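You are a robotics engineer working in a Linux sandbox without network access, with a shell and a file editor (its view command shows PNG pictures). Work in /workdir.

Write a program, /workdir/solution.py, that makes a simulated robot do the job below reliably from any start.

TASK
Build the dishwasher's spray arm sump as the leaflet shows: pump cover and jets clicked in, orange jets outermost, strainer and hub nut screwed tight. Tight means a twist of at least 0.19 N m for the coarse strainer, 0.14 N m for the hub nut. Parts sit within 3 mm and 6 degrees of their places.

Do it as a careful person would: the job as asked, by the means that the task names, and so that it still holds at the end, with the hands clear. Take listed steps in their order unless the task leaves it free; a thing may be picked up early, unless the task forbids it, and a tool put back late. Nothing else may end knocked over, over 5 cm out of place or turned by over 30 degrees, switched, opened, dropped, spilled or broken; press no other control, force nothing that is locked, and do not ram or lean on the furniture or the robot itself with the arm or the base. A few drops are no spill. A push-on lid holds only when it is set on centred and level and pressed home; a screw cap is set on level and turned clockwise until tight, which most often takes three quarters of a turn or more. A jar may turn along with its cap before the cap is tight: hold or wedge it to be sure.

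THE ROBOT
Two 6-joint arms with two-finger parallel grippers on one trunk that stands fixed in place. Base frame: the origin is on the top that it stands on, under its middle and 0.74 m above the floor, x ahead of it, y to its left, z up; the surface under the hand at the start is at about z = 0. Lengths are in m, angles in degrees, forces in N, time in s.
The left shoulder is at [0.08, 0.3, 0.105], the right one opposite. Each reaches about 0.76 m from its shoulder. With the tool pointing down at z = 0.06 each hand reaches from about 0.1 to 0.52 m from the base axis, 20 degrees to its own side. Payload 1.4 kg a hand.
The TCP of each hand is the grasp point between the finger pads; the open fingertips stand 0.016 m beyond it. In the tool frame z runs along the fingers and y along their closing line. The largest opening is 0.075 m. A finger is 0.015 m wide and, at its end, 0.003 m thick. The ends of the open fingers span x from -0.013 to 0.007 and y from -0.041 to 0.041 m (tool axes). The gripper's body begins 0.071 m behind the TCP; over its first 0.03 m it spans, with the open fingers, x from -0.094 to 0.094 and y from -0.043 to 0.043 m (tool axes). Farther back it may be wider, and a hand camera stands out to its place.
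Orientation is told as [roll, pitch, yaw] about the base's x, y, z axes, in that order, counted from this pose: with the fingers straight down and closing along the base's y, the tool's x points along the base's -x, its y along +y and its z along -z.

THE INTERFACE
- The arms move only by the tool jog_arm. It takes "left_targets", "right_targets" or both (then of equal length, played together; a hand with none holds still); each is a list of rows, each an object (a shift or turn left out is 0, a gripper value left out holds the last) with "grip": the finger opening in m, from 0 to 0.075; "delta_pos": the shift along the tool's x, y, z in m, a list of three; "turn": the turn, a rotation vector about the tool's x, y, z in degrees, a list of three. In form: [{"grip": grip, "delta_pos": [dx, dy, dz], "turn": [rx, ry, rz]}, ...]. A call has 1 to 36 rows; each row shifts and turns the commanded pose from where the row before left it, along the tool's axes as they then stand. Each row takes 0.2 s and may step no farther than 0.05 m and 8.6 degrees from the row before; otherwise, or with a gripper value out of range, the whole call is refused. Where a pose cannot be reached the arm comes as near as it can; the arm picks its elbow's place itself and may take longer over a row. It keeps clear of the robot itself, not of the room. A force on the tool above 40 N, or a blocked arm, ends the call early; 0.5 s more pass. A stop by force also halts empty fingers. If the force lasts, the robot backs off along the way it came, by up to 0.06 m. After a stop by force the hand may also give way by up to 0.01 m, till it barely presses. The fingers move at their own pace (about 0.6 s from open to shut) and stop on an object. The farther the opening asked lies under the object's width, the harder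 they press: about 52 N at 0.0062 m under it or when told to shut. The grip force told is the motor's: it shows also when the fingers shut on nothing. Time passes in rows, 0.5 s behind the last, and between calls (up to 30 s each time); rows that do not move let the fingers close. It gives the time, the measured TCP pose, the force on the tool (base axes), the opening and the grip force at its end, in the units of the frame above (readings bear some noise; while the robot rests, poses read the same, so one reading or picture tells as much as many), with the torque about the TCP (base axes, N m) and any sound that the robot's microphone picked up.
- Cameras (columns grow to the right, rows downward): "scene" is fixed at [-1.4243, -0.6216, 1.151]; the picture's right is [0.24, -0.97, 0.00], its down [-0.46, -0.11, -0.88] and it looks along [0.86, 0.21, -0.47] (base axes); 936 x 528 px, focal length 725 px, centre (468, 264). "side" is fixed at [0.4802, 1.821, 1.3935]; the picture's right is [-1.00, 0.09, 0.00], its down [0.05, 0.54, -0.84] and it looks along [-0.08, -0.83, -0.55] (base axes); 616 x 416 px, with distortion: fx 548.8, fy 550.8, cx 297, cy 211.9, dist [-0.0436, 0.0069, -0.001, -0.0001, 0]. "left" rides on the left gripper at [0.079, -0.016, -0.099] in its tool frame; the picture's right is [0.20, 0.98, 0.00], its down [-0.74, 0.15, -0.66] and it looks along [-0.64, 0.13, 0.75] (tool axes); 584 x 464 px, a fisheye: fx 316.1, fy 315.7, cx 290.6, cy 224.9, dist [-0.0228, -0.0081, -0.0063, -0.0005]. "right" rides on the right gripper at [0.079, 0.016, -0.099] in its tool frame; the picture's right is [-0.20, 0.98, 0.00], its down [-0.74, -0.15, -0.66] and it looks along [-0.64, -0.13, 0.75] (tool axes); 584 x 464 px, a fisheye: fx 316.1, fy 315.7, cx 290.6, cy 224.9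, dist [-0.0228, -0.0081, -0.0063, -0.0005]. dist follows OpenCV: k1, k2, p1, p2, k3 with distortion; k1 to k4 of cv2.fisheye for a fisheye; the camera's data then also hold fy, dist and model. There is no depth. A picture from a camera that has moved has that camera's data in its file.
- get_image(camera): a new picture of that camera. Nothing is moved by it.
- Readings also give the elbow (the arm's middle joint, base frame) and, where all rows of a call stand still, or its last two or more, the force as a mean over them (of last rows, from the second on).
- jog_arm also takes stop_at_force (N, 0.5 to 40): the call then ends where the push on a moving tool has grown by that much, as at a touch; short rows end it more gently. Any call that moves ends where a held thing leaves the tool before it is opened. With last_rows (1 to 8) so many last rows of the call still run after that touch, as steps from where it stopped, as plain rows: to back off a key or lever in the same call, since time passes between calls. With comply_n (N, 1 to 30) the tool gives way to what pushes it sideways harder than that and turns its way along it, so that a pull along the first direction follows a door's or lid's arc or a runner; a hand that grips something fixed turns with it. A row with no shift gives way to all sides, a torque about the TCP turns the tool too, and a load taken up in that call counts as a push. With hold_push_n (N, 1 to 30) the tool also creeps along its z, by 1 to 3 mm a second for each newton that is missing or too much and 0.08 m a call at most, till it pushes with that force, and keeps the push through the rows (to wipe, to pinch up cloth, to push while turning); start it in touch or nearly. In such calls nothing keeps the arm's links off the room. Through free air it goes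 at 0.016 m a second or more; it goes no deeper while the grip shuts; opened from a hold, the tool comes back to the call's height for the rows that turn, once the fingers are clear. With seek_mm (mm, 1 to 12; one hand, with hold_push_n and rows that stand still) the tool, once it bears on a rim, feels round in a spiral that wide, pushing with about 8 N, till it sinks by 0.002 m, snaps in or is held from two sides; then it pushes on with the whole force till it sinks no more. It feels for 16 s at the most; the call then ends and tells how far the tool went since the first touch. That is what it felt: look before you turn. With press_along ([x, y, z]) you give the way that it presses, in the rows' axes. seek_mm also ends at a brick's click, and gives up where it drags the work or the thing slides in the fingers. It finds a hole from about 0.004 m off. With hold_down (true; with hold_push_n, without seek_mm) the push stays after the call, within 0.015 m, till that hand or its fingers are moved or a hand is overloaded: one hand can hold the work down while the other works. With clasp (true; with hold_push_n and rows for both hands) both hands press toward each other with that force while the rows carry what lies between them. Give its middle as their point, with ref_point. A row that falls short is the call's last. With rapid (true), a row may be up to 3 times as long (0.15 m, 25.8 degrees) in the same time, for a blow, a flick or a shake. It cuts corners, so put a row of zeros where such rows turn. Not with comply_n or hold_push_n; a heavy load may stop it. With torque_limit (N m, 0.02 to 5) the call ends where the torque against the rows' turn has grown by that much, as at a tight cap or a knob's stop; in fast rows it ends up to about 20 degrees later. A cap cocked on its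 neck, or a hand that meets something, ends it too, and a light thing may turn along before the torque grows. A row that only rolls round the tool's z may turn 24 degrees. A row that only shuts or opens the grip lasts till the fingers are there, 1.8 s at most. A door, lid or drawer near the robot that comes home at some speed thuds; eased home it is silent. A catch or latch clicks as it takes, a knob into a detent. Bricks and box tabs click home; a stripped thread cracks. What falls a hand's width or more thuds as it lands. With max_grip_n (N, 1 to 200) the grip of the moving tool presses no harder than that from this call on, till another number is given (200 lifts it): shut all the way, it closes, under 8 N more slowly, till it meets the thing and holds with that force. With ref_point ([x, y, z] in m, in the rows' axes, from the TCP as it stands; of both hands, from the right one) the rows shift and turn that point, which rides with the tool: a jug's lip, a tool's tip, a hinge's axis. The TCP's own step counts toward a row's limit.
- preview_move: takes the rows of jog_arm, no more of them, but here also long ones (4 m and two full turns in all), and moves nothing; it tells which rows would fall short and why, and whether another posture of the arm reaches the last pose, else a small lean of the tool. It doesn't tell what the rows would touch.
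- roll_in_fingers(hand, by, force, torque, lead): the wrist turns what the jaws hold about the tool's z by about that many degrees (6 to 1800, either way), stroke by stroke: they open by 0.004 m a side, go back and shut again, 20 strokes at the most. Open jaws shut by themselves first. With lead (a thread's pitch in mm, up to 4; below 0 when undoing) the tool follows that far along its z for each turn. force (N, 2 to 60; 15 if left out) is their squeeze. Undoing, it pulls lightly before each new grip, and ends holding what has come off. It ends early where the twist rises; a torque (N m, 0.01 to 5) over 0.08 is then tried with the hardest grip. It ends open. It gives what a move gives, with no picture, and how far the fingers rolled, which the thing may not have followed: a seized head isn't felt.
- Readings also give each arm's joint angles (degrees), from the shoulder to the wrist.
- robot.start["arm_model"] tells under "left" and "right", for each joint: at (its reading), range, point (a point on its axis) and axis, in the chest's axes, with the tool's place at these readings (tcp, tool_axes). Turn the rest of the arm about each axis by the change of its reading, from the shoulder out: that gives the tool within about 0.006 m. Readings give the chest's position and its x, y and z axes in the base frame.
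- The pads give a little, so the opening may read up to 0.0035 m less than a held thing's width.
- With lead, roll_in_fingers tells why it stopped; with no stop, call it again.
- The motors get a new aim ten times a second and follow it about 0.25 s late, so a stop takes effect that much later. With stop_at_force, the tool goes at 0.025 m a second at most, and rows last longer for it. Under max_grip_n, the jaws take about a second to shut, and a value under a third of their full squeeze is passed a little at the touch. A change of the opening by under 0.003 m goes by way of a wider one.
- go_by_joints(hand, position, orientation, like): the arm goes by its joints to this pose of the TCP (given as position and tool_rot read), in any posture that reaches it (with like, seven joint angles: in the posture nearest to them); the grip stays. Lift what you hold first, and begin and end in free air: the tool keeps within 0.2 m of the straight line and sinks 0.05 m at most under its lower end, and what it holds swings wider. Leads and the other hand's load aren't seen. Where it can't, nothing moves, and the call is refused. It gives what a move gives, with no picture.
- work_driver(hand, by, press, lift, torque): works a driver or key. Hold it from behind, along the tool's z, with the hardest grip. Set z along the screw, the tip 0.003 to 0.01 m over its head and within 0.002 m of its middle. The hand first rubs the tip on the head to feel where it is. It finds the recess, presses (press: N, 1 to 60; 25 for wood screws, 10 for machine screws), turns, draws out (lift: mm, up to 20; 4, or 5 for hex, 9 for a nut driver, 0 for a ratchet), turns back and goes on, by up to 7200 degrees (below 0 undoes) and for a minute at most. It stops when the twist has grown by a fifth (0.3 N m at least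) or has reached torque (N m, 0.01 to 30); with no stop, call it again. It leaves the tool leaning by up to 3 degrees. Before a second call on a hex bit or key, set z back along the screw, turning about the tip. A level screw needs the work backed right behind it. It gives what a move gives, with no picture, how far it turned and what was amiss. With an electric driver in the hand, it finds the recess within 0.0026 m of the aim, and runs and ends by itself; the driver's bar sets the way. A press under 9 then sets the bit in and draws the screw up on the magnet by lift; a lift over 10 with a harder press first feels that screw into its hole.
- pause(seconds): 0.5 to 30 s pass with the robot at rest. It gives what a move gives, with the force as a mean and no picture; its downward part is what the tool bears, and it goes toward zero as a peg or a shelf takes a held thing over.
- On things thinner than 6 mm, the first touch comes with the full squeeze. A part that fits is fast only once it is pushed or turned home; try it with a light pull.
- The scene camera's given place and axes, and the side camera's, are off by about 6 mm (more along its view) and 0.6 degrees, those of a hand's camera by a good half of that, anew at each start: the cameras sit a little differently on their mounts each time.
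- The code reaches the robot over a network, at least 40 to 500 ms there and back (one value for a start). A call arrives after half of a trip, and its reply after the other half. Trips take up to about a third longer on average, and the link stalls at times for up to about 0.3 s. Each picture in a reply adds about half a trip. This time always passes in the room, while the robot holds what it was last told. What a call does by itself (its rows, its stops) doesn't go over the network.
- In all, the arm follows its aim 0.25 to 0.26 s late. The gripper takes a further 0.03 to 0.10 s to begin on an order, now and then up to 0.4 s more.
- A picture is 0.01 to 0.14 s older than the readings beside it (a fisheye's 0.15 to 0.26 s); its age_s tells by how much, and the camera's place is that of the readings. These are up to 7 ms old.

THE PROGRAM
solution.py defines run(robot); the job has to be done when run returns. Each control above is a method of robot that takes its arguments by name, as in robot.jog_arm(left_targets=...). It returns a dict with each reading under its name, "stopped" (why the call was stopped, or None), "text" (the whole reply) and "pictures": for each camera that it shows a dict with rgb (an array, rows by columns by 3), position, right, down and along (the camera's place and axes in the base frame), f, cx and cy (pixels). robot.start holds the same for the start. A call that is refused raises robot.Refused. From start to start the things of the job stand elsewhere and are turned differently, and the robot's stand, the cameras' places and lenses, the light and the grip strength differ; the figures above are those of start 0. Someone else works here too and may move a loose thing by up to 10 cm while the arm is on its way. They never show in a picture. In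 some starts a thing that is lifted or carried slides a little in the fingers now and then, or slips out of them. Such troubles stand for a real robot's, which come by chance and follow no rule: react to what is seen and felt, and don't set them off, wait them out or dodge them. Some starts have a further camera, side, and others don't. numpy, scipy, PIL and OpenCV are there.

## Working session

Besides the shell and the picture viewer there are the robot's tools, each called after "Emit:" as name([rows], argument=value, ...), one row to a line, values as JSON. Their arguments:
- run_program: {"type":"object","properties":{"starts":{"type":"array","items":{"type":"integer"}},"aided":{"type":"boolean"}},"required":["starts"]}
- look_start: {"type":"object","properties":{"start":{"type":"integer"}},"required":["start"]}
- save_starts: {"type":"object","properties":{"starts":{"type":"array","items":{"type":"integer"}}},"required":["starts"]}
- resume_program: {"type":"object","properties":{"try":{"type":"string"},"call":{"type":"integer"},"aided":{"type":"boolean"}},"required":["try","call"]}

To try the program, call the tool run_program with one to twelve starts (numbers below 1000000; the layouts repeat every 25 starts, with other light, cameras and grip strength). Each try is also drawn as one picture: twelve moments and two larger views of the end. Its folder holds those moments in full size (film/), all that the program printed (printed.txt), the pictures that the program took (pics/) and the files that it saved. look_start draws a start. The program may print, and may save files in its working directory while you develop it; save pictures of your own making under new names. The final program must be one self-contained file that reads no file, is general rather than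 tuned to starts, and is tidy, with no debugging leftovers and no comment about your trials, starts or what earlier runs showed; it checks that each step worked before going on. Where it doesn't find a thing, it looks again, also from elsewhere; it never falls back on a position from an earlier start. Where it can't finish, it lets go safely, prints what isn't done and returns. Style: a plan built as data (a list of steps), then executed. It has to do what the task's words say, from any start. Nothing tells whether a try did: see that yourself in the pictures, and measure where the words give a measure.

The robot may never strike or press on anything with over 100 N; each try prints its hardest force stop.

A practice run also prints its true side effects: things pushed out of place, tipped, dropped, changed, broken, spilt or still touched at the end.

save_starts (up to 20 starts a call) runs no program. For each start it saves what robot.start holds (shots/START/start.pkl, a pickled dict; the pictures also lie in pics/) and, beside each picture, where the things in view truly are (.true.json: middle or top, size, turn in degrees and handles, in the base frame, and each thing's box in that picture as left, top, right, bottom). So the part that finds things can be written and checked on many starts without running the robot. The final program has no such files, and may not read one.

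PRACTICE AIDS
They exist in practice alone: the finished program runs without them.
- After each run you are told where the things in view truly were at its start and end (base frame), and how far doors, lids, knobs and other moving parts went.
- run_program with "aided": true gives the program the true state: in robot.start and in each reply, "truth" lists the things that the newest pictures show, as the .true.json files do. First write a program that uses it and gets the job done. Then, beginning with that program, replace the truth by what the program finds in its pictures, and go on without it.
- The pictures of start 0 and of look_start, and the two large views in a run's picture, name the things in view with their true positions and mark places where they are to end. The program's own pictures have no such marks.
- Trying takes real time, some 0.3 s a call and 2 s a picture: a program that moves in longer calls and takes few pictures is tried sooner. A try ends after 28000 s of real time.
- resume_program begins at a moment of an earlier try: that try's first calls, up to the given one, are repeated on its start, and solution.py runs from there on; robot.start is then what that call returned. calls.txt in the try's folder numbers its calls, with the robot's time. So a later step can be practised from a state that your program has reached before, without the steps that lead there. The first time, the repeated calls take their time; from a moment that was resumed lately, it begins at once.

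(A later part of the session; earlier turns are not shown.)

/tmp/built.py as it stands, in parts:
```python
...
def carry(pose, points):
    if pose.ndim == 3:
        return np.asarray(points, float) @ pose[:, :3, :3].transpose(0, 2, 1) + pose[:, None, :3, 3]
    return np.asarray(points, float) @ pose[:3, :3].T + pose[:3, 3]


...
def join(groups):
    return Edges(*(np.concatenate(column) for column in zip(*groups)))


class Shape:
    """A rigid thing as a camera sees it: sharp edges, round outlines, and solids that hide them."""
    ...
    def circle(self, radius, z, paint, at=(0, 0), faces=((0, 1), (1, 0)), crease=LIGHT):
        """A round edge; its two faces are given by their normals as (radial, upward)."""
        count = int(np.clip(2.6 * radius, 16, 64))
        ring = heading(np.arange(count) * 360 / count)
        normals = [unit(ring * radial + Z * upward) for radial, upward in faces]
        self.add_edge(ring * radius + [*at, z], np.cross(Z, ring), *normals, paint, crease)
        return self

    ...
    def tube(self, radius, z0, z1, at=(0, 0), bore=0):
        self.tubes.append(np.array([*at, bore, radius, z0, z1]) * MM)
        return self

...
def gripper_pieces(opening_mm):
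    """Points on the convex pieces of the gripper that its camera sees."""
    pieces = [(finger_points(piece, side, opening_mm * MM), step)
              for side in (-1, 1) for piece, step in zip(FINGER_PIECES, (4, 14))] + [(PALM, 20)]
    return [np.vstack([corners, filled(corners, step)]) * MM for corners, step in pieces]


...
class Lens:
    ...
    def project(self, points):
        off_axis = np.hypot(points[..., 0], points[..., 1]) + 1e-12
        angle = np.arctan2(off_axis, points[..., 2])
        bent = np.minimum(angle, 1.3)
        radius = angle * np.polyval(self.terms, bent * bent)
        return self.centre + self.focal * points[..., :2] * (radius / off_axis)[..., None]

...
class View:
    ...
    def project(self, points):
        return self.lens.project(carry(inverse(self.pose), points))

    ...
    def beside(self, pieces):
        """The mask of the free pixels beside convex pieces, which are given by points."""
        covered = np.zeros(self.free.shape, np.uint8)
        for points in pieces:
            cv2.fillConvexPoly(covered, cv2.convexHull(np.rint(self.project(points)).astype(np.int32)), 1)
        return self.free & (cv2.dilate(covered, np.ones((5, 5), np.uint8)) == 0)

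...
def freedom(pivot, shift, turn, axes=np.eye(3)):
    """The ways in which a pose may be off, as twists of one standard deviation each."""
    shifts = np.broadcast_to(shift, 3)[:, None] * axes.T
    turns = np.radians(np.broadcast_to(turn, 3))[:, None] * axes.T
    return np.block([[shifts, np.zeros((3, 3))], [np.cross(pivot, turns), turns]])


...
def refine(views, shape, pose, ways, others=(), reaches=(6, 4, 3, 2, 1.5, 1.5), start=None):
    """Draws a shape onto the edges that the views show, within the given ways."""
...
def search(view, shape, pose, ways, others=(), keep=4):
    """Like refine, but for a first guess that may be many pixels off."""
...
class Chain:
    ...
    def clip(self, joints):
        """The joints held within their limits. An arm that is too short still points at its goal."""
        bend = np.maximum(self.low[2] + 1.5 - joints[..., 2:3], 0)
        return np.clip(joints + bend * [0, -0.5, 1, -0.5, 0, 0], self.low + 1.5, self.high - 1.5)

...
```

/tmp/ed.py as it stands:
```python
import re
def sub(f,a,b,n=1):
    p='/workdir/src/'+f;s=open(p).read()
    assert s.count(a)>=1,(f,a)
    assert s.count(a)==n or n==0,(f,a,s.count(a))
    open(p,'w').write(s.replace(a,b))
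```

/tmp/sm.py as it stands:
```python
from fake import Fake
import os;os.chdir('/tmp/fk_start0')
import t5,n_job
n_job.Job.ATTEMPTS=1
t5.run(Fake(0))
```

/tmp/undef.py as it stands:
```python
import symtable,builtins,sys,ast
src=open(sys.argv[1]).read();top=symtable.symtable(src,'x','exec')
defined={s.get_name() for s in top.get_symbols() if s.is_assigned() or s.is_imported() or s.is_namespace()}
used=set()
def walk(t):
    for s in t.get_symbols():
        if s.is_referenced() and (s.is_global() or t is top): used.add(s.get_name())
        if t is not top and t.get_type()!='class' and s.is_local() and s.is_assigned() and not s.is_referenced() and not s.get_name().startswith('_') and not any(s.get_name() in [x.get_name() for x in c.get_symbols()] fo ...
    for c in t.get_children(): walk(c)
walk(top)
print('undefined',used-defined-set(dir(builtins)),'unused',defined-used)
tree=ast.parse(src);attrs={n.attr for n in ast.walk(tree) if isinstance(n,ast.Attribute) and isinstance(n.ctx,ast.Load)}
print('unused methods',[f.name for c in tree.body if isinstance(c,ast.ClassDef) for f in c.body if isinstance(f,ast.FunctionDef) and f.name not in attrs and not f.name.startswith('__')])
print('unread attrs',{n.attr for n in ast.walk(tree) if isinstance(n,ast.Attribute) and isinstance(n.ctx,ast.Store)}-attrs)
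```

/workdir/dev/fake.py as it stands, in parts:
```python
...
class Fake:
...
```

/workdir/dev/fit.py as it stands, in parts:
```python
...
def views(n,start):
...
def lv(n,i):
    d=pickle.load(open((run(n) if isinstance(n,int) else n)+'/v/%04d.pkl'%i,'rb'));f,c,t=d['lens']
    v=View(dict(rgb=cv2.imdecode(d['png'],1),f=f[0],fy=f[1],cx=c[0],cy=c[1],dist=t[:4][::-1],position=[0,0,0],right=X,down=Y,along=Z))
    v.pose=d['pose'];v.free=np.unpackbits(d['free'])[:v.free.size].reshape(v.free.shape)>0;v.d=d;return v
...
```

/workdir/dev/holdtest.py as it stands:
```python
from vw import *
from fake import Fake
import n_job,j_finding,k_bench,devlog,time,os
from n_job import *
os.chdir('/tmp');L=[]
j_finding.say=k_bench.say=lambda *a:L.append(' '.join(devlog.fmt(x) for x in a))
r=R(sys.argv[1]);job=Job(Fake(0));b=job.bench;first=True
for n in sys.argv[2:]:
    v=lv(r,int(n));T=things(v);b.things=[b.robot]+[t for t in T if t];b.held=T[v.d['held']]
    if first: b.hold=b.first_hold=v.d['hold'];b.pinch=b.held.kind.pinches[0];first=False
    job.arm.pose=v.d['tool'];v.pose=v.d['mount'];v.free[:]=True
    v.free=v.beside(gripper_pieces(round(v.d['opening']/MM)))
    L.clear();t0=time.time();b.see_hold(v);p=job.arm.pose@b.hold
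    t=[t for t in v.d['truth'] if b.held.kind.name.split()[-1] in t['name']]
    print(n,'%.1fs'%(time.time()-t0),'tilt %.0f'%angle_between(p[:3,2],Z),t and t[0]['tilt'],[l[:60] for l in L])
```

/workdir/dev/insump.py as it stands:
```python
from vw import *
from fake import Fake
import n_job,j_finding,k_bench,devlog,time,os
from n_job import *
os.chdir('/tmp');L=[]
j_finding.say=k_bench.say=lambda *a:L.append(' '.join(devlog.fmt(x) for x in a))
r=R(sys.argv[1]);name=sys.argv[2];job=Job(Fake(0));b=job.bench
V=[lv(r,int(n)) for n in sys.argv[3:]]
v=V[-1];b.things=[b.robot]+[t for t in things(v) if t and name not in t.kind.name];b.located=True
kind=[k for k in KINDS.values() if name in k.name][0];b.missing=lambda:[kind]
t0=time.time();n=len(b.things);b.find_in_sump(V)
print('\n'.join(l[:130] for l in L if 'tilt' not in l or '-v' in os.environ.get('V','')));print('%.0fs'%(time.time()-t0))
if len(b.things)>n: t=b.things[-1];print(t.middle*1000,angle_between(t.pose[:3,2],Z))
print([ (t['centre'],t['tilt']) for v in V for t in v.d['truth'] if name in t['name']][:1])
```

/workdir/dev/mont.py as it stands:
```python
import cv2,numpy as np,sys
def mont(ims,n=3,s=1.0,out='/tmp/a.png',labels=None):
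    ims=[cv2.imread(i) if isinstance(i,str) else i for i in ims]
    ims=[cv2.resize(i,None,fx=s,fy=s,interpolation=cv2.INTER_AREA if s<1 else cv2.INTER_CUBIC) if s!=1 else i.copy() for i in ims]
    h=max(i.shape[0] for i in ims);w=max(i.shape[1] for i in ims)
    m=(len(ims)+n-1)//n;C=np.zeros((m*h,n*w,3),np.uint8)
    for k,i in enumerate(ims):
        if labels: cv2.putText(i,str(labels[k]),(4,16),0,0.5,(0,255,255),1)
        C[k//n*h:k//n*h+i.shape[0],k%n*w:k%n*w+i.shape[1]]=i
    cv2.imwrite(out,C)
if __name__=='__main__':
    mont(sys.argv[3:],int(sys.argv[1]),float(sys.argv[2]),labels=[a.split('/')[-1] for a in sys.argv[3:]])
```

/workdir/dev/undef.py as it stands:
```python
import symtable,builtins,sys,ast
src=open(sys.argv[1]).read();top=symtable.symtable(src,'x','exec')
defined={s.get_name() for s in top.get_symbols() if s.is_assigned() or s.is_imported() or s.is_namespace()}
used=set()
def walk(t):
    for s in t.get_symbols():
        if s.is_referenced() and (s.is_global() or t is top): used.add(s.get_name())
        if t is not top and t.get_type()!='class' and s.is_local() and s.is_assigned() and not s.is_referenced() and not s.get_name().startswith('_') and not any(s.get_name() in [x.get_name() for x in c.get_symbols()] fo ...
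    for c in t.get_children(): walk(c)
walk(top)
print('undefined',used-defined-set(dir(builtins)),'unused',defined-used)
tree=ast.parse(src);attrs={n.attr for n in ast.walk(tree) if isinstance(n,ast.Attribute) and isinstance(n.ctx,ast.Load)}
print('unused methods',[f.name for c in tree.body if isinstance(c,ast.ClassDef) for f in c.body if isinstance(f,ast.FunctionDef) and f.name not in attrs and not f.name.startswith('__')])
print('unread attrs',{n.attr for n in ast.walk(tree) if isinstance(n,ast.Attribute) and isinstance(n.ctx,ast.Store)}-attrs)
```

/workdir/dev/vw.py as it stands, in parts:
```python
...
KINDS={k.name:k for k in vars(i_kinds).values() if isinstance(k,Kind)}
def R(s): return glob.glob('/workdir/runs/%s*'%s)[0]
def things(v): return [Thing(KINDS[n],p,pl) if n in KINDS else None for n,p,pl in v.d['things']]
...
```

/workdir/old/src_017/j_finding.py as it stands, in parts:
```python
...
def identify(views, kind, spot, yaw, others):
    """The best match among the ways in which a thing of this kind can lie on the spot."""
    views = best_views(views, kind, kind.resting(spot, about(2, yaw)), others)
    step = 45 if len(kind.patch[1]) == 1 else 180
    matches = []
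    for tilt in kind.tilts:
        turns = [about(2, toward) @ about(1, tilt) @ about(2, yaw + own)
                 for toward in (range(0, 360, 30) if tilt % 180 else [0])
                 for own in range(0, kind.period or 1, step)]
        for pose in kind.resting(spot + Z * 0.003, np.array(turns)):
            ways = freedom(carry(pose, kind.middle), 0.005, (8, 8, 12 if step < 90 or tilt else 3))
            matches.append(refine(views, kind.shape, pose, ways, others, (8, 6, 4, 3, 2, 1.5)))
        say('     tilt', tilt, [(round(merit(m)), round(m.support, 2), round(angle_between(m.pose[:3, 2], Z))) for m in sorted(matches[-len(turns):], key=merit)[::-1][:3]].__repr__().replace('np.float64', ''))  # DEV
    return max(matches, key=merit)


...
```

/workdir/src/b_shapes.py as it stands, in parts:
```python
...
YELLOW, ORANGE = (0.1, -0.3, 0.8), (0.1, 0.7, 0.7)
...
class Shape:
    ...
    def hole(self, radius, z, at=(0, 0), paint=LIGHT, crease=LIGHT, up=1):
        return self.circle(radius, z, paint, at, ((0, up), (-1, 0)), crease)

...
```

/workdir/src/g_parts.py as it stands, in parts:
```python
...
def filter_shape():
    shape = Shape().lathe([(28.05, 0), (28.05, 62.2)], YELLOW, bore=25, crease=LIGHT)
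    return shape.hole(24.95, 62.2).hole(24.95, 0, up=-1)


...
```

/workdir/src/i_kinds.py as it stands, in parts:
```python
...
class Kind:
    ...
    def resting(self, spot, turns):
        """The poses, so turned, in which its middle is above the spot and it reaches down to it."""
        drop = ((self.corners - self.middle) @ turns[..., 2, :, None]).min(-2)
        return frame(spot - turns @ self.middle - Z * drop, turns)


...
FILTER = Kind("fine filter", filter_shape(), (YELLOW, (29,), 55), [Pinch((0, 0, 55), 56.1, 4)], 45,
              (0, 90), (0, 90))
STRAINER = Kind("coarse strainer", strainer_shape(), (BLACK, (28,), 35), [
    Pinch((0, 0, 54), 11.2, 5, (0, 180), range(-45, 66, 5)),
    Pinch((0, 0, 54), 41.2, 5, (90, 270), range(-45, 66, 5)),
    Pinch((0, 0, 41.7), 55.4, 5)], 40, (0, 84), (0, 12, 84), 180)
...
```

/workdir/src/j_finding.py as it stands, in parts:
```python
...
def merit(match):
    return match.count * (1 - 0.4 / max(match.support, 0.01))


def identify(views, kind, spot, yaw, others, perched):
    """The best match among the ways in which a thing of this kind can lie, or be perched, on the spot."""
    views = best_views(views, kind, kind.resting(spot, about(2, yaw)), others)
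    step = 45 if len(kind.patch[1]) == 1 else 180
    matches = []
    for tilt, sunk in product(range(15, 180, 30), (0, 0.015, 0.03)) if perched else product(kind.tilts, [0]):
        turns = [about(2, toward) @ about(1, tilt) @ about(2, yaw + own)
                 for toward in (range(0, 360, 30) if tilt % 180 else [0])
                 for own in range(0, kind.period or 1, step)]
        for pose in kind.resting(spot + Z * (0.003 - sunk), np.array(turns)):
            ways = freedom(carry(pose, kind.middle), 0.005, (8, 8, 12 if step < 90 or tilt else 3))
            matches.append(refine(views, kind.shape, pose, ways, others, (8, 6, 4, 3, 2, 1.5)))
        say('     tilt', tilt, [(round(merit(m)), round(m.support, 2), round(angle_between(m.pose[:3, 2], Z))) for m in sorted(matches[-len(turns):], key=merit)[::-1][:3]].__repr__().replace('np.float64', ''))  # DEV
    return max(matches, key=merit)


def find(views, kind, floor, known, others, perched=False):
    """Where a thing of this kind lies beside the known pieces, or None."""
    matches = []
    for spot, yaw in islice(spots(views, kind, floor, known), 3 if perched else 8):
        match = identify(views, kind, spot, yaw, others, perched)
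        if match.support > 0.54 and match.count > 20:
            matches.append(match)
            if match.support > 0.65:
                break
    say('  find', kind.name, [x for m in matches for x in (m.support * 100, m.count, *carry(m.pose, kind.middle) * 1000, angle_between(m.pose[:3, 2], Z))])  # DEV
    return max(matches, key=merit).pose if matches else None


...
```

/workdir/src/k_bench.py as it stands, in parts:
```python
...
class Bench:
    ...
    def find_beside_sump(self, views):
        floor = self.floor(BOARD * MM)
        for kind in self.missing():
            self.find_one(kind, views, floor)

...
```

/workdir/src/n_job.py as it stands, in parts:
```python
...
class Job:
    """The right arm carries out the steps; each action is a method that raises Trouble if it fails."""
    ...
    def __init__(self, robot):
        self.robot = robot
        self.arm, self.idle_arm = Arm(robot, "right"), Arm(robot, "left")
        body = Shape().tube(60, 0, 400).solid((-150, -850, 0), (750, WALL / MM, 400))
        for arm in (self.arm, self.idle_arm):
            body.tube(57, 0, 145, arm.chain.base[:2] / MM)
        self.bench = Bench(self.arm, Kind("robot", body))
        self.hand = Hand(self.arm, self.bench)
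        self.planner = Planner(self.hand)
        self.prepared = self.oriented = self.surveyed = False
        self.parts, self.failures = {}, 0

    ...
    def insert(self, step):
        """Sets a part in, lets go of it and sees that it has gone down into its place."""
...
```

View /tmp/a.png

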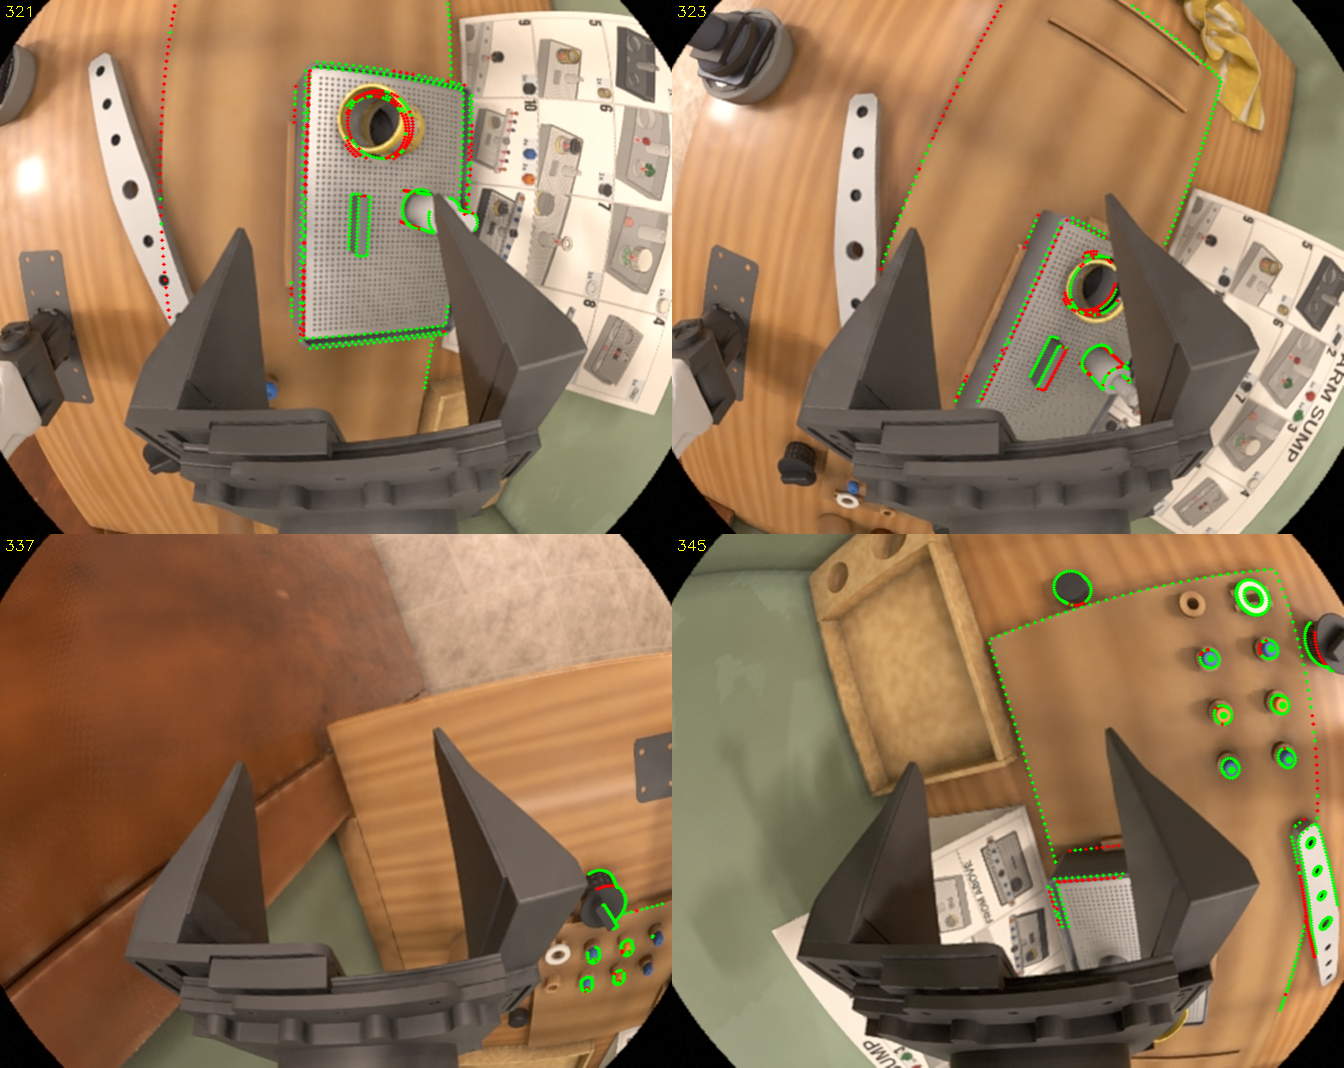

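```bash
cd /workdir && cat > /tmp/e5.py <<'E'
import sys;sys.path.insert(0,'/tmp')
from ed import sub
sub('j_finding.py','''    for tilt, sunk in product(range(15, 180, 30), (0, 0.015, 0.03)) if perched else product(kind.tilts, [0]):
''','''    for tilt in range(20, 180, 28) if perched else kind.tilts:
''')
sub('j_finding.py','kind.resting(spot + Z * (0.003 - sunk), np.array(turns)):\n','''kind.resting(spot + Z * 0.003, np.array(turns)):
            if perched:
                ways = freedom(carry(pose, kind.middle), (0.01, 0.01, 0.018), 10)
                pose = search(views[-1], kind.shape, pose, ways, others, keep=1).pose
''')
sub('j_finding.py','if match.support > 0.54 and match.count > 20:','if match.support > 0.54 and merit(match) > 18:')
sub('n_job.py','body.tube(57, 0, 145, arm.chain.base[:2] / MM)','body.tube(57 if arm is self.arm else 100, 0, 145, arm.chain.base[:2] / MM)')
E
python3 /tmp/e5.py; dev/py insump.py 017_start113 nut 470 472 474 476 478 480 482 484; V=-v dev/py insump.py 017_start109 filter 321 323 325 327 329 331 333 335 337 339 341 343 345 347 349 351 | tail -26
```

```text
   spot hub nut 0.54 [360.0 -637.5 0.0] 0
   spot hub nut 0.47 [427.5 -155.0 0.0] 0
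  find hub nut [83.4 145.0 429.3 -153.8 83.1 176.8]
    
2s
[ 429.3 -153.8   83.1] 176.753261526492
[([0.431, -0.154, 0.082], 180)]
   spot fine filter 0.17 [427.5 -95.0 0.0] 0
     tilt 0 [(-116, (0.18), 3)]
     tilt 90 [(-67, (0.23), 89), (-71, (0.22), 95), (-72, (0.23), 91)]
   spot fine filter 0.12 [522.5 185.0 0.0] 0
     tilt 0 [(-139, (0.14), 8)]
     tilt 90 [(-118, (0.15), 87), (-129, (0.13), 97), (-139, (0.11), 83)]
  find fine filter []
   spot fine filter 0.30 [365.0 307.5 0.0] 0
     tilt 20 [(-9, (0.36), 50), (-23, (0.3), 48), (-29, (0.26), 24)]
     tilt 48 [(-4, (0.38), 52), (-14, (0.34), 45), (-19, (0.34), 45)]
     tilt 76 [(-11, (0.36), 98), (-12, (0.34), 84), (-17, (0.33), 63)]
     tilt 104 [(-3, (0.39), 106), (-13, (0.36), 115), (-13, (0.34), 123)]
     tilt 132 [(6, (0.43), 135), (1, (0.41), 136), (-2, (0.39), 106)]
     tilt 160 [(3, (0.42), 136), (2, (0.41), 137), (2, (0.41), 137)]
   spot fine filter 0.17 [427.5 -95.0 0.0] 0
     tilt 20 [(191, (0.7), 42), (13, (0.42), 27), (-79, (0.23), 13)]
     tilt 48 [(193, (0.7), 42), (191, (0.7), 42), (121, (0.6), 42)]
     tilt 76 [(-19, (0.35), 72), (-27, (0.32), 77), (-40, (0.3), 70)]
     tilt 104 [(126, (0.6), 138), (124, (0.6), 138), (-33, (0.32), 107)]
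     tilt 132 [(127, (0.6), 138), (68, (0.51), 136), (-38, (0.32), 115)]
     tilt 160 [(81, (0.54), 138), (18, (0.43), 136), (-33, (0.34), 158)]
  find fine filter [70.4 446.7 416.1 -80.5 79.7 42.2]
    
37s
[416.1 -80.5  79.7] 42.170112238795404
[([0.419, -0.086, 0.082], 138)]
```

```bash
cd /workdir && cat > /tmp/z.py <<'E'
from vw import *
r=R('017_start109');ims=[]
for n in (198,200,230,247,263,321):
    v=lv(r,n);t=[t for t in v.d['truth'] if 'filter' in t['name']][0];T=things(v)
    c=v.project(np.array(t['centre'])+(T[1].pose[:3,3]-np.array([.432,-.159,0]))*[1,1,0]);x,y=np.clip(c,90,[494,374]).astype(int)
    ims.append(cv2.resize(v.rgb[y-90:y+90,x-90:x+90],None,fx=2.4,fy=2.4,interpolation=cv2.INTER_CUBIC))
cv2.imwrite('/tmp/a.png',np.vstack([np.hstack(ims[:3]),np.hstack(ims[3:])])[...,::-1])
E
dev/py /tmp/z.py
```

```text
(no output)
```

View /tmp/a.png

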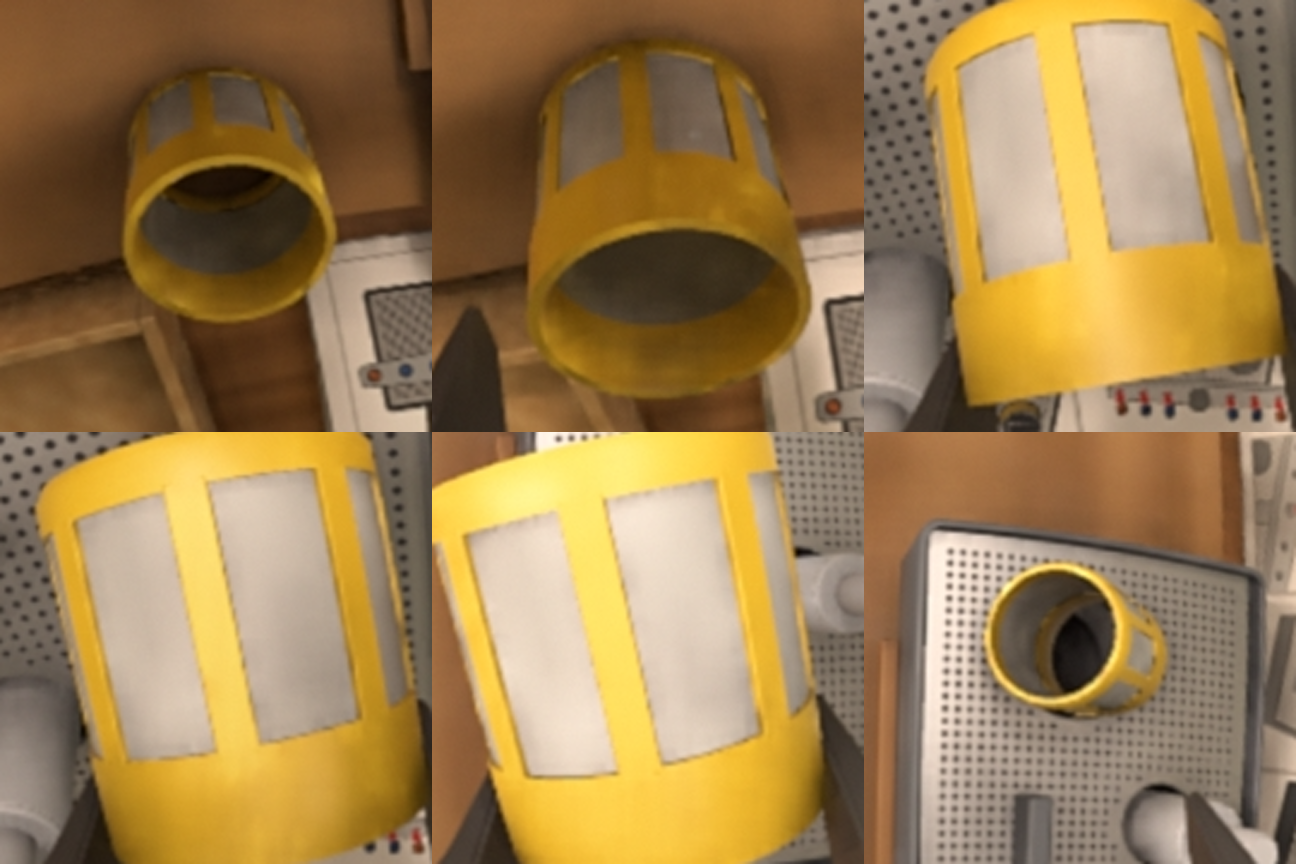

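```bash
cd /workdir && cat src/b_shapes.py
```

```text
from a_geometry import *  # DEV


# ---------------------------------------------------------------- edge models

# A paint tells how a surface stands out from what lies behind it, as weights on the logarithms
# of brightness, red over green and green over blue.
LIGHT, DARK = (1, 0, 0), (-1, 0, 0)
WHITE, BLACK, GREY = (0.8, -0.5, -0.5), (-0.8, -0.4, -0.4), (-0.15, -0.8, -0.8)
RED, GREEN, BLUE = (0, 1, -0.2), (0, -0.8, 0.1), (0, -0.5, -0.5)
YELLOW, ORANGE = (0.1, -0.3, 0.8), (0.1, 0.7, 0.7)
EITHER = (0, 0, 0)

# The least and the most by which each paint's three logarithms differ from those of the wood.
HUES = {WHITE: ((0.2, -0.5, -0.6), (9, -0.12, -0.15)), GREY: ((-0.8, -0.5, -0.6), (0.45, -0.15, -0.2)),
        BLACK: ((-9, -0.5, -0.6), (0, -0.08, -0.12)), RED: ((-9, 0.45, -9), (9, 9, 0.05)),
        GREEN: ((-9, -9, -0.2), (9, -0.5, 9)), BLUE: ((-9, -9, -9), (9, -0.35, -0.55)),
        YELLOW: ((-9, -0.4, 0.2), (9, 0.06, 9)), ORANGE: ((-0.6, 0.13, 0.02), (9, 0.5, 9))}

Edges = namedtuple("Edges", "point tangent outward paint")


def join(groups):
    return Edges(*(np.concatenate(column) for column in zip(*groups)))


class Shape:
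    """A rigid thing as a camera sees it: sharp edges, round outlines, and solids that hide them."""

    def __init__(self):
        self.sharp = np.zeros((0, 6, 3))
        self.cones, self.tubes, self.boxes = [], [], []

    def add_edge(self, point, tangent, face, other_face, paint, crease):
        """Edge points between two faces. Where both faces show, the crease's paint counts."""
        crease = (np.nan,) * 3 if crease is None else crease
        columns = np.broadcast_arrays(point * MM, tangent, face, other_face, paint, crease)
        self.sharp = np.concatenate([self.sharp, np.stack(columns, axis=1)])

    def circle(self, radius, z, paint, at=(0, 0), faces=((0, 1), (1, 0)), crease=LIGHT):
        """A round edge; its two faces are given by their normals as (radial, upward)."""
        count = int(np.clip(2.6 * radius, 16, 64))
        ring = heading(np.arange(count) * 360 / count)
        normals = [unit(ring * radial + Z * upward) for radial, upward in faces]
        self.add_edge(ring * radius + [*at, z], np.cross(Z, ring), *normals, paint, crease)
        return self

    def lathe(self, profile, paint, at=(0, 0), bore=0, crease=None):
        """A turned body, by the (radius, z) corners of its outside from the bottom up."""
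        corners = np.array([(0, profile[0][1]), *profile, (0, profile[-1][1])], float)
        normals = unit(np.diff(corners, axis=0)[:, ::-1] * [1, -1])
        for (radius, z), below, above in zip(profile, normals, normals[1:]):
            if below[0] * above[1] - below[1] * above[0] > 0.01:
                self.circle(radius, z, paint, at, (above, below), crease)
        for (r0, z0), (r1, z1) in zip(profile, profile[1:]):
            if z1 > z0:
                self.cones.append((np.array([*at, r0, z0, r1, z1]) * MM, paint))
                self.tube(min(r0, r1), z0, z1, at, bore)
        return self

    def hole(self, radius, z, at=(0, 0), paint=LIGHT, crease=LIGHT, up=1):
        return self.circle(radius, z, paint, at, ((0, up), (-1, 0)), crease)

    def line(self, start, end, face, other_face, paint, crease=None, step=6):
        start, end = np.array(start, float), np.array(end, float)
        count = max(2, int(np.linalg.norm(end - start) / step))
        points = start + np.outer((np.arange(count) + 0.5) / count, end - start)
        self.add_edge(points, unit(end - start), unit(face), unit(other_face), paint, crease)
        return self

    def prism(self, outline, z0, z1, paint, crease=LIGHT, step=6, foot=True):
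        """The top and bottom edges of an upright body with an anticlockwise outline."""
        for a, b in zip(outline, [*outline[1:], outline[0]]):
            side = (b[1] - a[1], a[0] - b[0], 0)
            self.line((*a, z1), (*b, z1), Z, side, paint, crease, step)
            if foot:
                self.line((*a, z0), (*b, z0), side, -Z, paint, None, step)
        return self

    def solid(self, low, high):
        self.boxes.append(np.array([low, high]) * MM)
        return self

    def edges(self, eye):
        """The edges that face an eye in the shape's own frame, hidden or not."""
        point, tangent, face, other, paint, crease = self.sharp.transpose(1, 0, 2)
        sight = unit(eye - point)
        shows, other_shows = (face * sight).sum(1) > 0, (other * sight).sum(1) > 0
        outline = shows != other_shows
        keep = outline | (shows & other_shows & ~np.isnan(crease[:, 0]))
        outward = np.where(outline[:, None], face + other, other - face)
        paint = np.where(outline[:, None], paint, crease)
        groups = [Edges(point[keep], tangent[keep], outward[keep], paint[keep])]
        for (x, y, r0, z0, r1, z1), cone_paint in self.cones:
            offset, slope = eye - [x, y, z0], (r1 - r0) / (z1 - z0)
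            cosine = (r0 + slope * offset[2]) / (np.hypot(*offset[:2]) + 1e-9)
            if abs(cosine) >= 1:
                continue
            count = max(1, int((z1 - z0) / 0.0025))
            height = (np.arange(count)[:, None] + 0.5) / count * (z1 - z0)
            for side in (-1, 1):
                out = heading(bearing(offset) + side * np.degrees(np.arccos(cosine)))
                along = Z + slope * out
                points = [x, y, z0] + r0 * out + height * along
                groups.append(Edges(*np.broadcast_arrays(points, unit(along), out, cone_paint)))
        return join(groups)

    def hides(self, points, eye, margin=-0.0004):
        """Which points have one of the solids, grown by the margin, between them and the eye."""
        sight = eye - points
        sight = np.where(np.abs(sight) < 1e-9, 1e-9, sight)
        hidden = np.zeros(len(points), bool)
        for low, high in self.boxes:
            t0, t1 = (low - margin - points) / sight, (high + margin - points) / sight
            enter, leave = np.minimum(t0, t1).max(1), np.maximum(t0, t1).min(1)
            hidden |= np.maximum(enter, 0) < np.minimum(leave, 1)
        for x, y, bore, radius, z0, z1 in self.tubes:
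            ends = (np.array([[z0 - margin], [z1 + margin]]) - points[:, 2]) / sight[:, 2]
            enter, leave = np.maximum(ends.min(0), 0), np.minimum(ends.max(0), 1)
            start, run = points[:, :2] - [x, y], sight[:, :2]
            nearest = np.clip(-(start * run).sum(1) / (run * run).sum(1), enter, leave)
            least, first, last = (np.hypot(*(start + run * t[:, None]).T)
                                  for t in (nearest, enter, leave))
            hidden |= ((enter < leave) & (least < radius + margin)
                       & (np.maximum(first, last) > bore - margin))
        return hidden

    def tube(self, radius, z0, z1, at=(0, 0), bore=0):
        self.tubes.append(np.array([*at, bore, radius, z0, z1]) * MM)
        return self

    def pieces(self):
        """The corners of each solid."""
        ring = heading(np.arange(16) * 22.5)
        return ([np.array(list(product(*box.T))) for box in self.boxes]
                + [np.vstack([ring * radius + [x, y, z] for z in heights])
                   for x, y, _, radius, *heights in self.tubes])


def rectangle(half_x, half_y, at=(0, 0)):
    return [(at[0] + sx * half_x, at[1] + sy * half_y)
            for sx, sy in ((-1, -1), (1, -1), (1, 1), (-1, 1))]


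class Group:
    """Shapes, each at its pose, that are matched as one. Some only hide the others."""

    def __init__(self, members, screens=()):
        self.members = list(members)
        self.all = [*self.members, *screens]

    def pieces(self):
        return [carry(pose, piece) for shape, pose in self.members for piece in shape.pieces()]

    def edges(self, eye):
        groups = []
        for shape, pose in self.members:
            point, tangent, outward, paint = shape.edges(carry(inverse(pose), eye))
            turn = pose[:3, :3].T
            groups.append(Edges(carry(pose, point), tangent @ turn, outward @ turn, paint))
        return join(groups)

    def hides(self, points, eye, margin=-0.0004):
        hidden = np.zeros(len(points), bool)
        for shape, pose in self.all:
            into, left = inverse(pose), ~hidden
            hidden[left] = shape.hides(carry(into, points[left]), carry(into, eye), margin)
        return hidden
```

```bash
cd /workdir && cat > /tmp/z.py <<'E'
from vw import *
import re
def band(z,s): return Shape().circle(28.05,z,YELLOW,faces=((1,.1*s),(1,-.1*s)),crease=YELLOW).tube(28,0,62.2,bore=25)
V=[]
for d in sorted(glob.glob('/workdir/runs/017*')):
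    on=False;c=0
    for l in open(d+'/dev.txt'):
        if l.startswith('====='): on='filter 0' in l
        if on and l.startswith('  look') and c<4 and 'TRUE' in l:
            c+=1;v=lv(d,int(l.split()[1]));T=things(v);t=T[v.d['held']]
            v.free[:]=True;v.free=v.beside([carry(v.d['tool'],p) for p in gripper_pieces(round(v.d['opening']/MM))]);V.append((v,t.pose))
            break
for s,zs in ((1,np.arange(40,50,.5)),(-1,np.arange(3,12,.5))):
    o=[]
    for z in zs:
        ms=[refine([v],band(z,s),p,freedom(p[:3,3],1e-5,.01),(),(1.5,)) for v,p in V];o.append('%.1f:%.2f'%(z,np.mean([m.support for m in ms])))
    print(*o)
E
dev/py /tmp/z.py
```

```text
40.0:0.21 40.5:0.21 41.0:0.22 41.5:0.22 42.0:0.23 42.5:0.27 43.0:0.37 43.5:0.53 44.0:0.65 44.5:0.63 45.0:0.49 45.5:0.33 46.0:0.23 46.5:0.18 47.0:0.15 47.5:0.15 48.0:0.14 48.5:0.12 49.0:0.12 49.5:0.11
3.0:0.13 3.5:0.15 4.0:0.17 4.5:0.20 5.0:0.24 5.5:0.28 6.0:0.34 6.5:0.38 7.0:0.43 7.5:0.44 8.0:0.44 8.5:0.42 9.0:0.40 9.5:0.36 10.0:0.34 10.5:0.31 11.0:0.29 11.5:0.26
```

```bash
cd /workdir && cat > /tmp/e6.py <<'E'
import sys;sys.path.insert(0,'/tmp')
from ed import sub
sub('b_shapes.py','''    def line(self, start''','''    def stripe(self, radius, z, paint, side):
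        """The border of a band of paint round a body; the paint lies above it or, with side -1, below."""
        return self.circle(radius, z, paint, faces=((1, 0.1 * side), (1, -0.1 * side)), crease=paint)

    def line(self, start''')
sub('g_parts.py','''    return shape.hole(24.95, 62.2).hole(24.95, 0, up=-1)''','''    shape.stripe(28.05, 44.2, YELLOW, 1).stripe(28.05, 7.8, YELLOW, -1)
    return shape.hole(24.95, 62.2).hole(24.95, 0, up=-1)''')
sub('i_kinds.py','''              (0, 90), (0, 90))
STRAINER''','''              (0, 90, 180), (0, 15, 90, 105))
STRAINER''')
E
python3 /tmp/e6.py; V=-v dev/py insump.py 017_start109 filter 321 323 325 327 329 331 333 335 337 339 341 343 345 347 349 351 | tail -12 &
(dev/py findtest.py 0,1,2,3,4,5 filter 2>&1 | cut -c1-200 > /tmp/f1.txt) & (dev/py holdtest.py 017_start109 207 218 227 230 233 241 244 > /tmp/f2.txt) & wait; cat /tmp/f1.txt /tmp/f2.txt; nproc
```

```text
   spot fine filter 0.12 [522.5 185.0 0.0] 0
     tilt 20 [(-148, (0.18), 40), (-155, (0.21), 41), (-174, (0.17), 28)]
     tilt 48 [(-138, (0.19), 40), (-139, (0.2), 40), (-155, (0.15), 56)]
     tilt 76 [(-165, (0.2), 64), (-166, (0.15), 68), (-168, (0.15), 85)]
     tilt 104 [(-169, (0.13), 82), (-174, (0.18), 118), (-175, (0.13), 112)]
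     tilt 132 [(-172, (0.19), 122), (-178, (0.13), 137), (-181, (0.17), 140)]
     tilt 160 [(-172, (0.18), 143), (-172, (0.18), 141), (-177, (0.17), 147)]
  find fine filter [59.5 485.6 416.3 -80.6 79.5 138.0]
    
64s
[416.3 -80.6  79.5] 137.9609887775203
[([0.419, -0.086, 0.082], 138)]
Traceback (most recent call last):
  File "/workdir/dev/findtest.py", line 15, in <module>
    p=find(V,kind,floor,allowed,[(Group(solids[:2]+solids[3:]),np.eye(4))])
  File "/workdir/src/j_finding.py", line 80, in find
    for spot, yaw in islice(spots(views, kind, floor, known), 3 if perched else 8):
                     ~~~~~~^^^^^^^^^^^^^^^^^^^^^^^^^^^^^^^^^^^^^^^^^^^^^^^^^^^^^^^
  File "/workdir/src/j_finding.py", line 36, in spots
    shares = stains(views, paint, GRID + Z * (floor[..., None] + height * MM), known)
  File "/workdir/src/j_finding.py", line 19, in stains
    return (stained / seen).astype(np.float32)
           ^^^^^^^^^^^^^^^^^^^^^^^
AttributeError: 'float' object has no attribute 'astype'
207 0.6s tilt 1 1 ['  hold 0.59 128 0.62 136 centre [-0.3 0.1 10.3] turn [-0.1 0']
218 0.4s tilt 1 1 ['  hold 0.62 136 0.63 137 centre [-0.3 0.1 10.6] turn [-0.2 0']
227 3.0s tilt 27 29 ['  SLID far [25.7 0.5 -17.2] [-0.0 32.7 0.0]', '  hold 0.50 108 0.50 108 centre [-0.7 0.6 10.3] turn [0.0 0.']
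230 0.5s tilt 34 35 ['  SLID 1.50 [2.0 -0.7 -3.0] [0.2 0.7 -0.3]', '  hold 0.62 136 0.63 137 centre [0.9 0.3 7.9] turn [0.0 0.0 ']
233 0.5s tilt 34 35 ['  hold 0.64 138 0.64 139 centre [1.0 0.2 7.7] turn [-0.0 0.0']
241 0.5s tilt 43 45 ['  SLID 12 [8.0 0.0 -14.3] [-0.0 15.5 0.1]', '  hold 0.82 92 0.82 92 centre [1.1 0.2 6.1] turn [0.0 0.0 0.']
244 0.3s tilt 48 50 ['  hold 0.81 100 0.79 100 centre [1.1 0.2 6.2] turn [-0.0 0.1']
2
```

```bash
cd /workdir && cat > dev/refind.py <<'E'
"""refind.py glob name: initial survey re-run for one kind"""
from vw import *
from fake import Fake
import n_job,j_finding,k_bench,devlog,time,os
from n_job import *
os.chdir('/tmp');L=[]
j_finding.say=k_bench.say=lambda *a:L.append(' '.join(devlog.fmt(x) for x in a))
name=sys.argv[2];kind=[k for k in KINDS.values() if name in k.name][0]
for d in sorted(glob.glob('/workdir/runs/%s*'%sys.argv[1])):
    ns=[]
    for l in open(d+'/dev.txt'):
        if l.startswith('  look'): ns.append(int(l.split()[1]))
        if 'spot steel' in l: break
    V=[lv(d,n) for n in ns[-8:]];job=Job(Fake(0));b=job.bench;b.things=[b.robot]+[t for t in things(V[-1]) if t];b.located=True
    b.missing=lambda:[kind];L.clear();t0=time.time();b.find_beside_sump(V)
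    print(d[-3:],'%.0fs'%(time.time()-t0),[l.strip()[:60] for l in L if 'tilt' in l or 'find' in l][-4:])
E
dev/py refind.py 017 filter | cut -c1-220
```

```text
103 1s ['tilt 0 [(189, (0.7), 2)]', 'tilt 90 [(-79, (0.26), 96), (-89, (0.24), 95), (-97, (0.25),', 'tilt 180 [(71, (0.51), 179)]', 'find fine filter [70.4 437.8 482.3 -353.3 49.7 2.0]']
108 1s ['tilt 0 [(208, (0.72), 1)]', 'tilt 90 [(-81, (0.29), 96), (-92, (0.24), 94), (-98, (0.26),', 'tilt 180 [(93, (0.54), 178)]', 'find fine filter [71.5 472.7 471.0 -374.7 49.3 1.2]']
109 1s ['tilt 0 [(195, (0.72), 2)]', 'tilt 90 [(-81, (0.25), 97), (-87, (0.27), 91), (-88, (0.27),', 'tilt 180 [(68, (0.51), 177)]', 'find fine filter [72.1 437.2 479.3 -356.9 49.2 2.1]']
110 1s ['tilt 0 [(190, (0.7), 1)]', 'tilt 90 [(-49, (0.29), 90), (-59, (0.29), 94), (-68, (0.29),', 'tilt 180 [(92, (0.55), 180)]', 'find fine filter [70.2 441.5 470.4 -372.4 50.1 1.0]']
113 1s ['tilt 0 [(175, (0.69), 3)]', 'tilt 90 [(-81, (0.27), 94), (-84, (0.25), 96), (-89, (0.23),', 'tilt 180 [(65, (0.51), 177)]', 'find fine filter [69.4 412.8 478.0 -362.1 49.0 2.7]']
115 1s ['tilt 0 [(223, (0.75), 2)]', 'tilt 90 [(-75, (0.27), 99), (-77, (0.28), 88), (-78, (0.29),', 'tilt 180 [(103, (0.56), 178)]', 'find fine filter [75.2 476.7 473.0 -371.4 49.7 2.2]']
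117 1s ['tilt 0 [(186, (0.68), 2)]', 'tilt 90 [(-90, (0.26), 100), (-97, (0.23), 94), (-100, (0.25', 'tilt 180 [(67, (0.5), 178)]', 'find fine filter [68.3 449.0 477.6 -363.9 49.5 2.2]']
118 1s ['tilt 0 [(195, (0.71), 1)]', 'tilt 90 [(-69, (0.24), 89), (-73, (0.28), 93), (-73, (0.27),', 'tilt 180 [(95, (0.55), 180)]', 'find fine filter [71.1 444.6 470.6 -371.7 50.2 1.2]']
119 1s ['tilt 0 [(221, (0.71), 1)]', 'tilt 90 [(-74, (0.3), 93), (-94, (0.28), 82), (-96, (0.27), ', 'tilt 180 [(101, (0.54), 179)]', 'find fine filter [71.4 503.0 479.0 -363.3 49.5 1.5]']
123 1s ['tilt 0 [(195, (0.72), 2)]', 'tilt 90 [(-66, (0.26), 89), (-68, (0.29), 94), (-76, (0.28),', 'tilt 180 [(102, (0.56), 180)]', 'find fine filter [72.0 438.5 473.0 -367.8 49.9 1.6]']
126 1s ['tilt 0 [(171, (0.69), 2)]', 'tilt 90 [(-78, (0.24), 96), (-86, (0.23), 93), (-86, (0.26),', 'tilt 180 [(69, (0.51), 180)]', 'find fine filter [69.1 405.1 472.0 -368.3 49.8 2.1]']
147 1s ['tilt 0 [(186, (0.71), 2)]', 'tilt 90 [(-76, (0.26), 96), (-83, (0.28), 96), (-95, (0.25),', 'tilt 180 [(78, (0.53), 178)]', 'find fine filter [71.0 425.5 479.8 -357.3 49.4 1.9]']
```

```bash
cd /workdir && dev/build /tmp/s.py && python3 dev/undef.py /tmp/s.py | grep -v "unused local"; dev/py /tmp/sm.py 2>&1 | tail -3; sed -n '/def set_in/,/def withdraw/p' src/n_job.py | grep -v "# DEV" | sed -n 48,200p; cat solution.py
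```

```text
2231 lines; longest 119
undefined set() unused {'run'}
unused methods ['click', 'screw', 'align']
unread attrs set()
insert the check valve: the sump is nowhere to be seen
Not done: insert the check valve; insert the impeller; click the pump cover; insert the steel screen; insert the fine filter; screw the coarse strainer; insert the thrust washer; insert the spray arm; screw the hub nut; align the spray arm; click the blue jet; click the blue jet; align the spray arm; click the blue jet; click the blue jet; align the spray arm; click the orange jet; click the orange jet; align the spray arm
                    arm.nudge(tool_at(height, aside), bench.hold[:3, 3], within, free=False)
                if arm.snaps == snaps and height_now() > caught:
                    press(step.touch)
                    if arm.snaps == snaps and height_now() > caught:
                        return False
            return True

        def feel_in(aside):
            """Tells if the part has snapped in or, if it is not to snap, is seen to have gone in."""
            snaps = arm.snaps
            if not sink(aside, snaps) and step.push:
                hand.seek(step.push)
            for share in (0.4, 1, 1.3, 1.5) if step.push else ():
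                if arm.snaps == snaps and -9 < height_now() < step.depth + 1:
                    press(step.push * share)
            arm.ease(0.8)
            hand.check_grip()
            if step.push:
                return arm.snaps > snaps
            measure()
            return step.admits((thing.pose - seat())[:3, 3] / MM)

        ladder = arm.ladder(tool_at(step.gates[1]))
        hand.travel(ladder[min(len(ladder) - 1, round((step.gates[0] - step.gates[1]) / 10))])
        view, seen = measure()
        bench.check_unmoved(view)
        if not seen and step.push:
            raise Trouble("the place for the part is not where it was")
        for gate in step.gates[1:]:
            for _ in range(3):
                lower(gate)
                measure()
                if np.abs(arm.miss(tool_at(gate), bench.hold[:3, 3], within)).max() < 2:
                    break
        for attempt in range(3 if step.push else 6):
            thing.placed = feel_in(heading(137.5 * attempt + 60 * self.failures) * np.sqrt(attempt) * MM)
            if thing.placed:
                return
            hand.move(shifted(arm.pose, Z * (step.gates[-1] + 3 - height_now()) * MM), 0.003, free=False)
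            measure()
            lower(step.gates[-1])
            measure()
        raise Trouble(f"the {thing.kind.name} does not go in")

    def to_seat(self, thing, step):
        """Takes a part to sit in its place, turned as it is."""
        seats = self.planner.seats(step)
        turn = seats[0, :3, :3] if step.kind is SCREEN else about(2, bearing(thing.pose[:3, 0]))
        self.bench.put(thing, frame(seats[0, :3, 3], turn))

    def seen_seated(self, thing, step, depth):
        """Tells if a part is seen to sit in its place, from here or from farther off. None if unseen."""
        arm, bench, seated = self.arm, self.bench, None
        for attempt in range(4):
            if attempt:
                self.hand.go(arm.ladder(arm.pose)[:5] if attempt == 1 else arm.overhead(VANTAGES[attempt - 2]))
            self.to_seat(thing, step)
            seat = thing.pose
            if bench.sight(thing, bench.look(thing), 0.0015, 2, 0.002):
                off = (thing.pose - seat)[:3, 3] / MM
                seated = np.hypot(*off[:2]) < 4 and off[2] < depth
                if seated:
                    return True
                if bench.match.support > 0.6 and bench.match.count > 100 and attempt:
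                    return False
        return seated

    # -- the actions

    def bring(self, step):
        """Fetches a part and sets it in, unless it has got there in an earlier try. Returns it."""
        seat = self.planner.seats(step)[0]
        for thing in self.bench.loose() if self.failures and not step.push else ():
            if thing.kind is step.kind and step.admits((thing.pose - seat)[:3, 3] / MM):
                thing.placed, self.parts[step] = angle_between(thing.pose[:3, 2], Z) < 6, thing
        if step not in self.parts or not self.parts[step].placed:
            self.fetch(step)
            self.set_in(step)
        return self.parts[step]

    def insert(self, step):
        """Sets a part in, lets go of it and sees that it has gone down into its place."""
        thing = self.bring(step)
        if self.bench.held:
            self.hand.let_go()
        if not self.seen_seated(thing, step, step.depth + 0.5):
            thing.placed = False
            raise Trouble(f"the {thing.kind.name} does not sit in its place")

    def click(self, step):
        """Presses a part in till it is heard to snap, and lets go without its popping out."""
        thing = self.bring(step)
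        snaps = self.arm.snaps
        try:
            if self.bench.held:
                self.hand.let_go()
        finally:
            thing.placed = self.arm.snaps >= snaps
            self.to_seat(thing, step)
        if not thing.placed:
            raise Trouble(f"the {thing.kind.name} has popped out again")

    def screw(self, step):
        """Sets a part on its thread and turns it, stroke by stroke, till it is tight."""
        arm, bench, hand = self.arm, self.bench, self.hand
        thing, grasp, turned = self.bring(step), None, 0
        while turned > -3600:
            pivot = self.planner.seats(step)[0, :3, 3]
            if not bench.held:
                thing.stand(pivot, bearing(thing.pose[:3, 0]))
                thing.placed = bench.sight(thing, bench.look(thing), 0.001, 8, 0.002)
                if not thing.placed:
                    raise Trouble(f"the {thing.kind.name} is not seen on its thread")
                thing.stand(pivot, bearing(thing.pose[:3, 0]))
                degrees, grasp = self.planner.best_stroke(thing, pivot, STROKE)
                hand.grasp(thing, *grasp, 0)
            elif not grasp:
                degrees = -hand.stroke(arm.pose[None], bench.pinch, bench.room(), pivot, STROKE)[0]
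            if hand.twist(pivot, degrees, step.torque):
                hand.let_go()
                if self.seen_seated(thing, step, 4) is False:
                    raise Trouble(f"the {thing.kind.name} is tight, but does not sit in its place")
                return
            turned += min(degrees, -30)
            if grasp and not thing.kind.period:
                hand.wind_back(pivot, degrees, *grasp)
            else:
                hand.let_go()
        raise Trouble(f"the {thing.kind.name} does not come tight")

    def align(self, step):
        """Pushes the spray arm round till it lies in line, within so many degrees of play."""
        bench = self.bench
        thing = bench.one(step.kind)
        for _ in range(8):
            self.to_seat(thing, step)
            if not any(bench.find_turn(thing, self.look_from(joints)) for joints in VANTAGES):
                raise Trouble(f"the {thing.kind.name} is not to be seen")
            off = wrap(bearing(self.planner.seats(step)[0, :3, 0]) - bearing(thing.pose[:3, 0]), 180)
            if abs(off) < step.play:
                return
            tool, degrees = self.planner.best_push(thing, off)
            self.hand.push(thing, tool, degrees)
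            bench.put(thing, turn_about(thing.middle, Z * degrees) @ thing.pose)
        raise Trouble(f"the {thing.kind.name} does not stay in line")

    def withdraw(self):
import sys;sys.path.insert(0,'/workdir/dev')
from t5 import run
```

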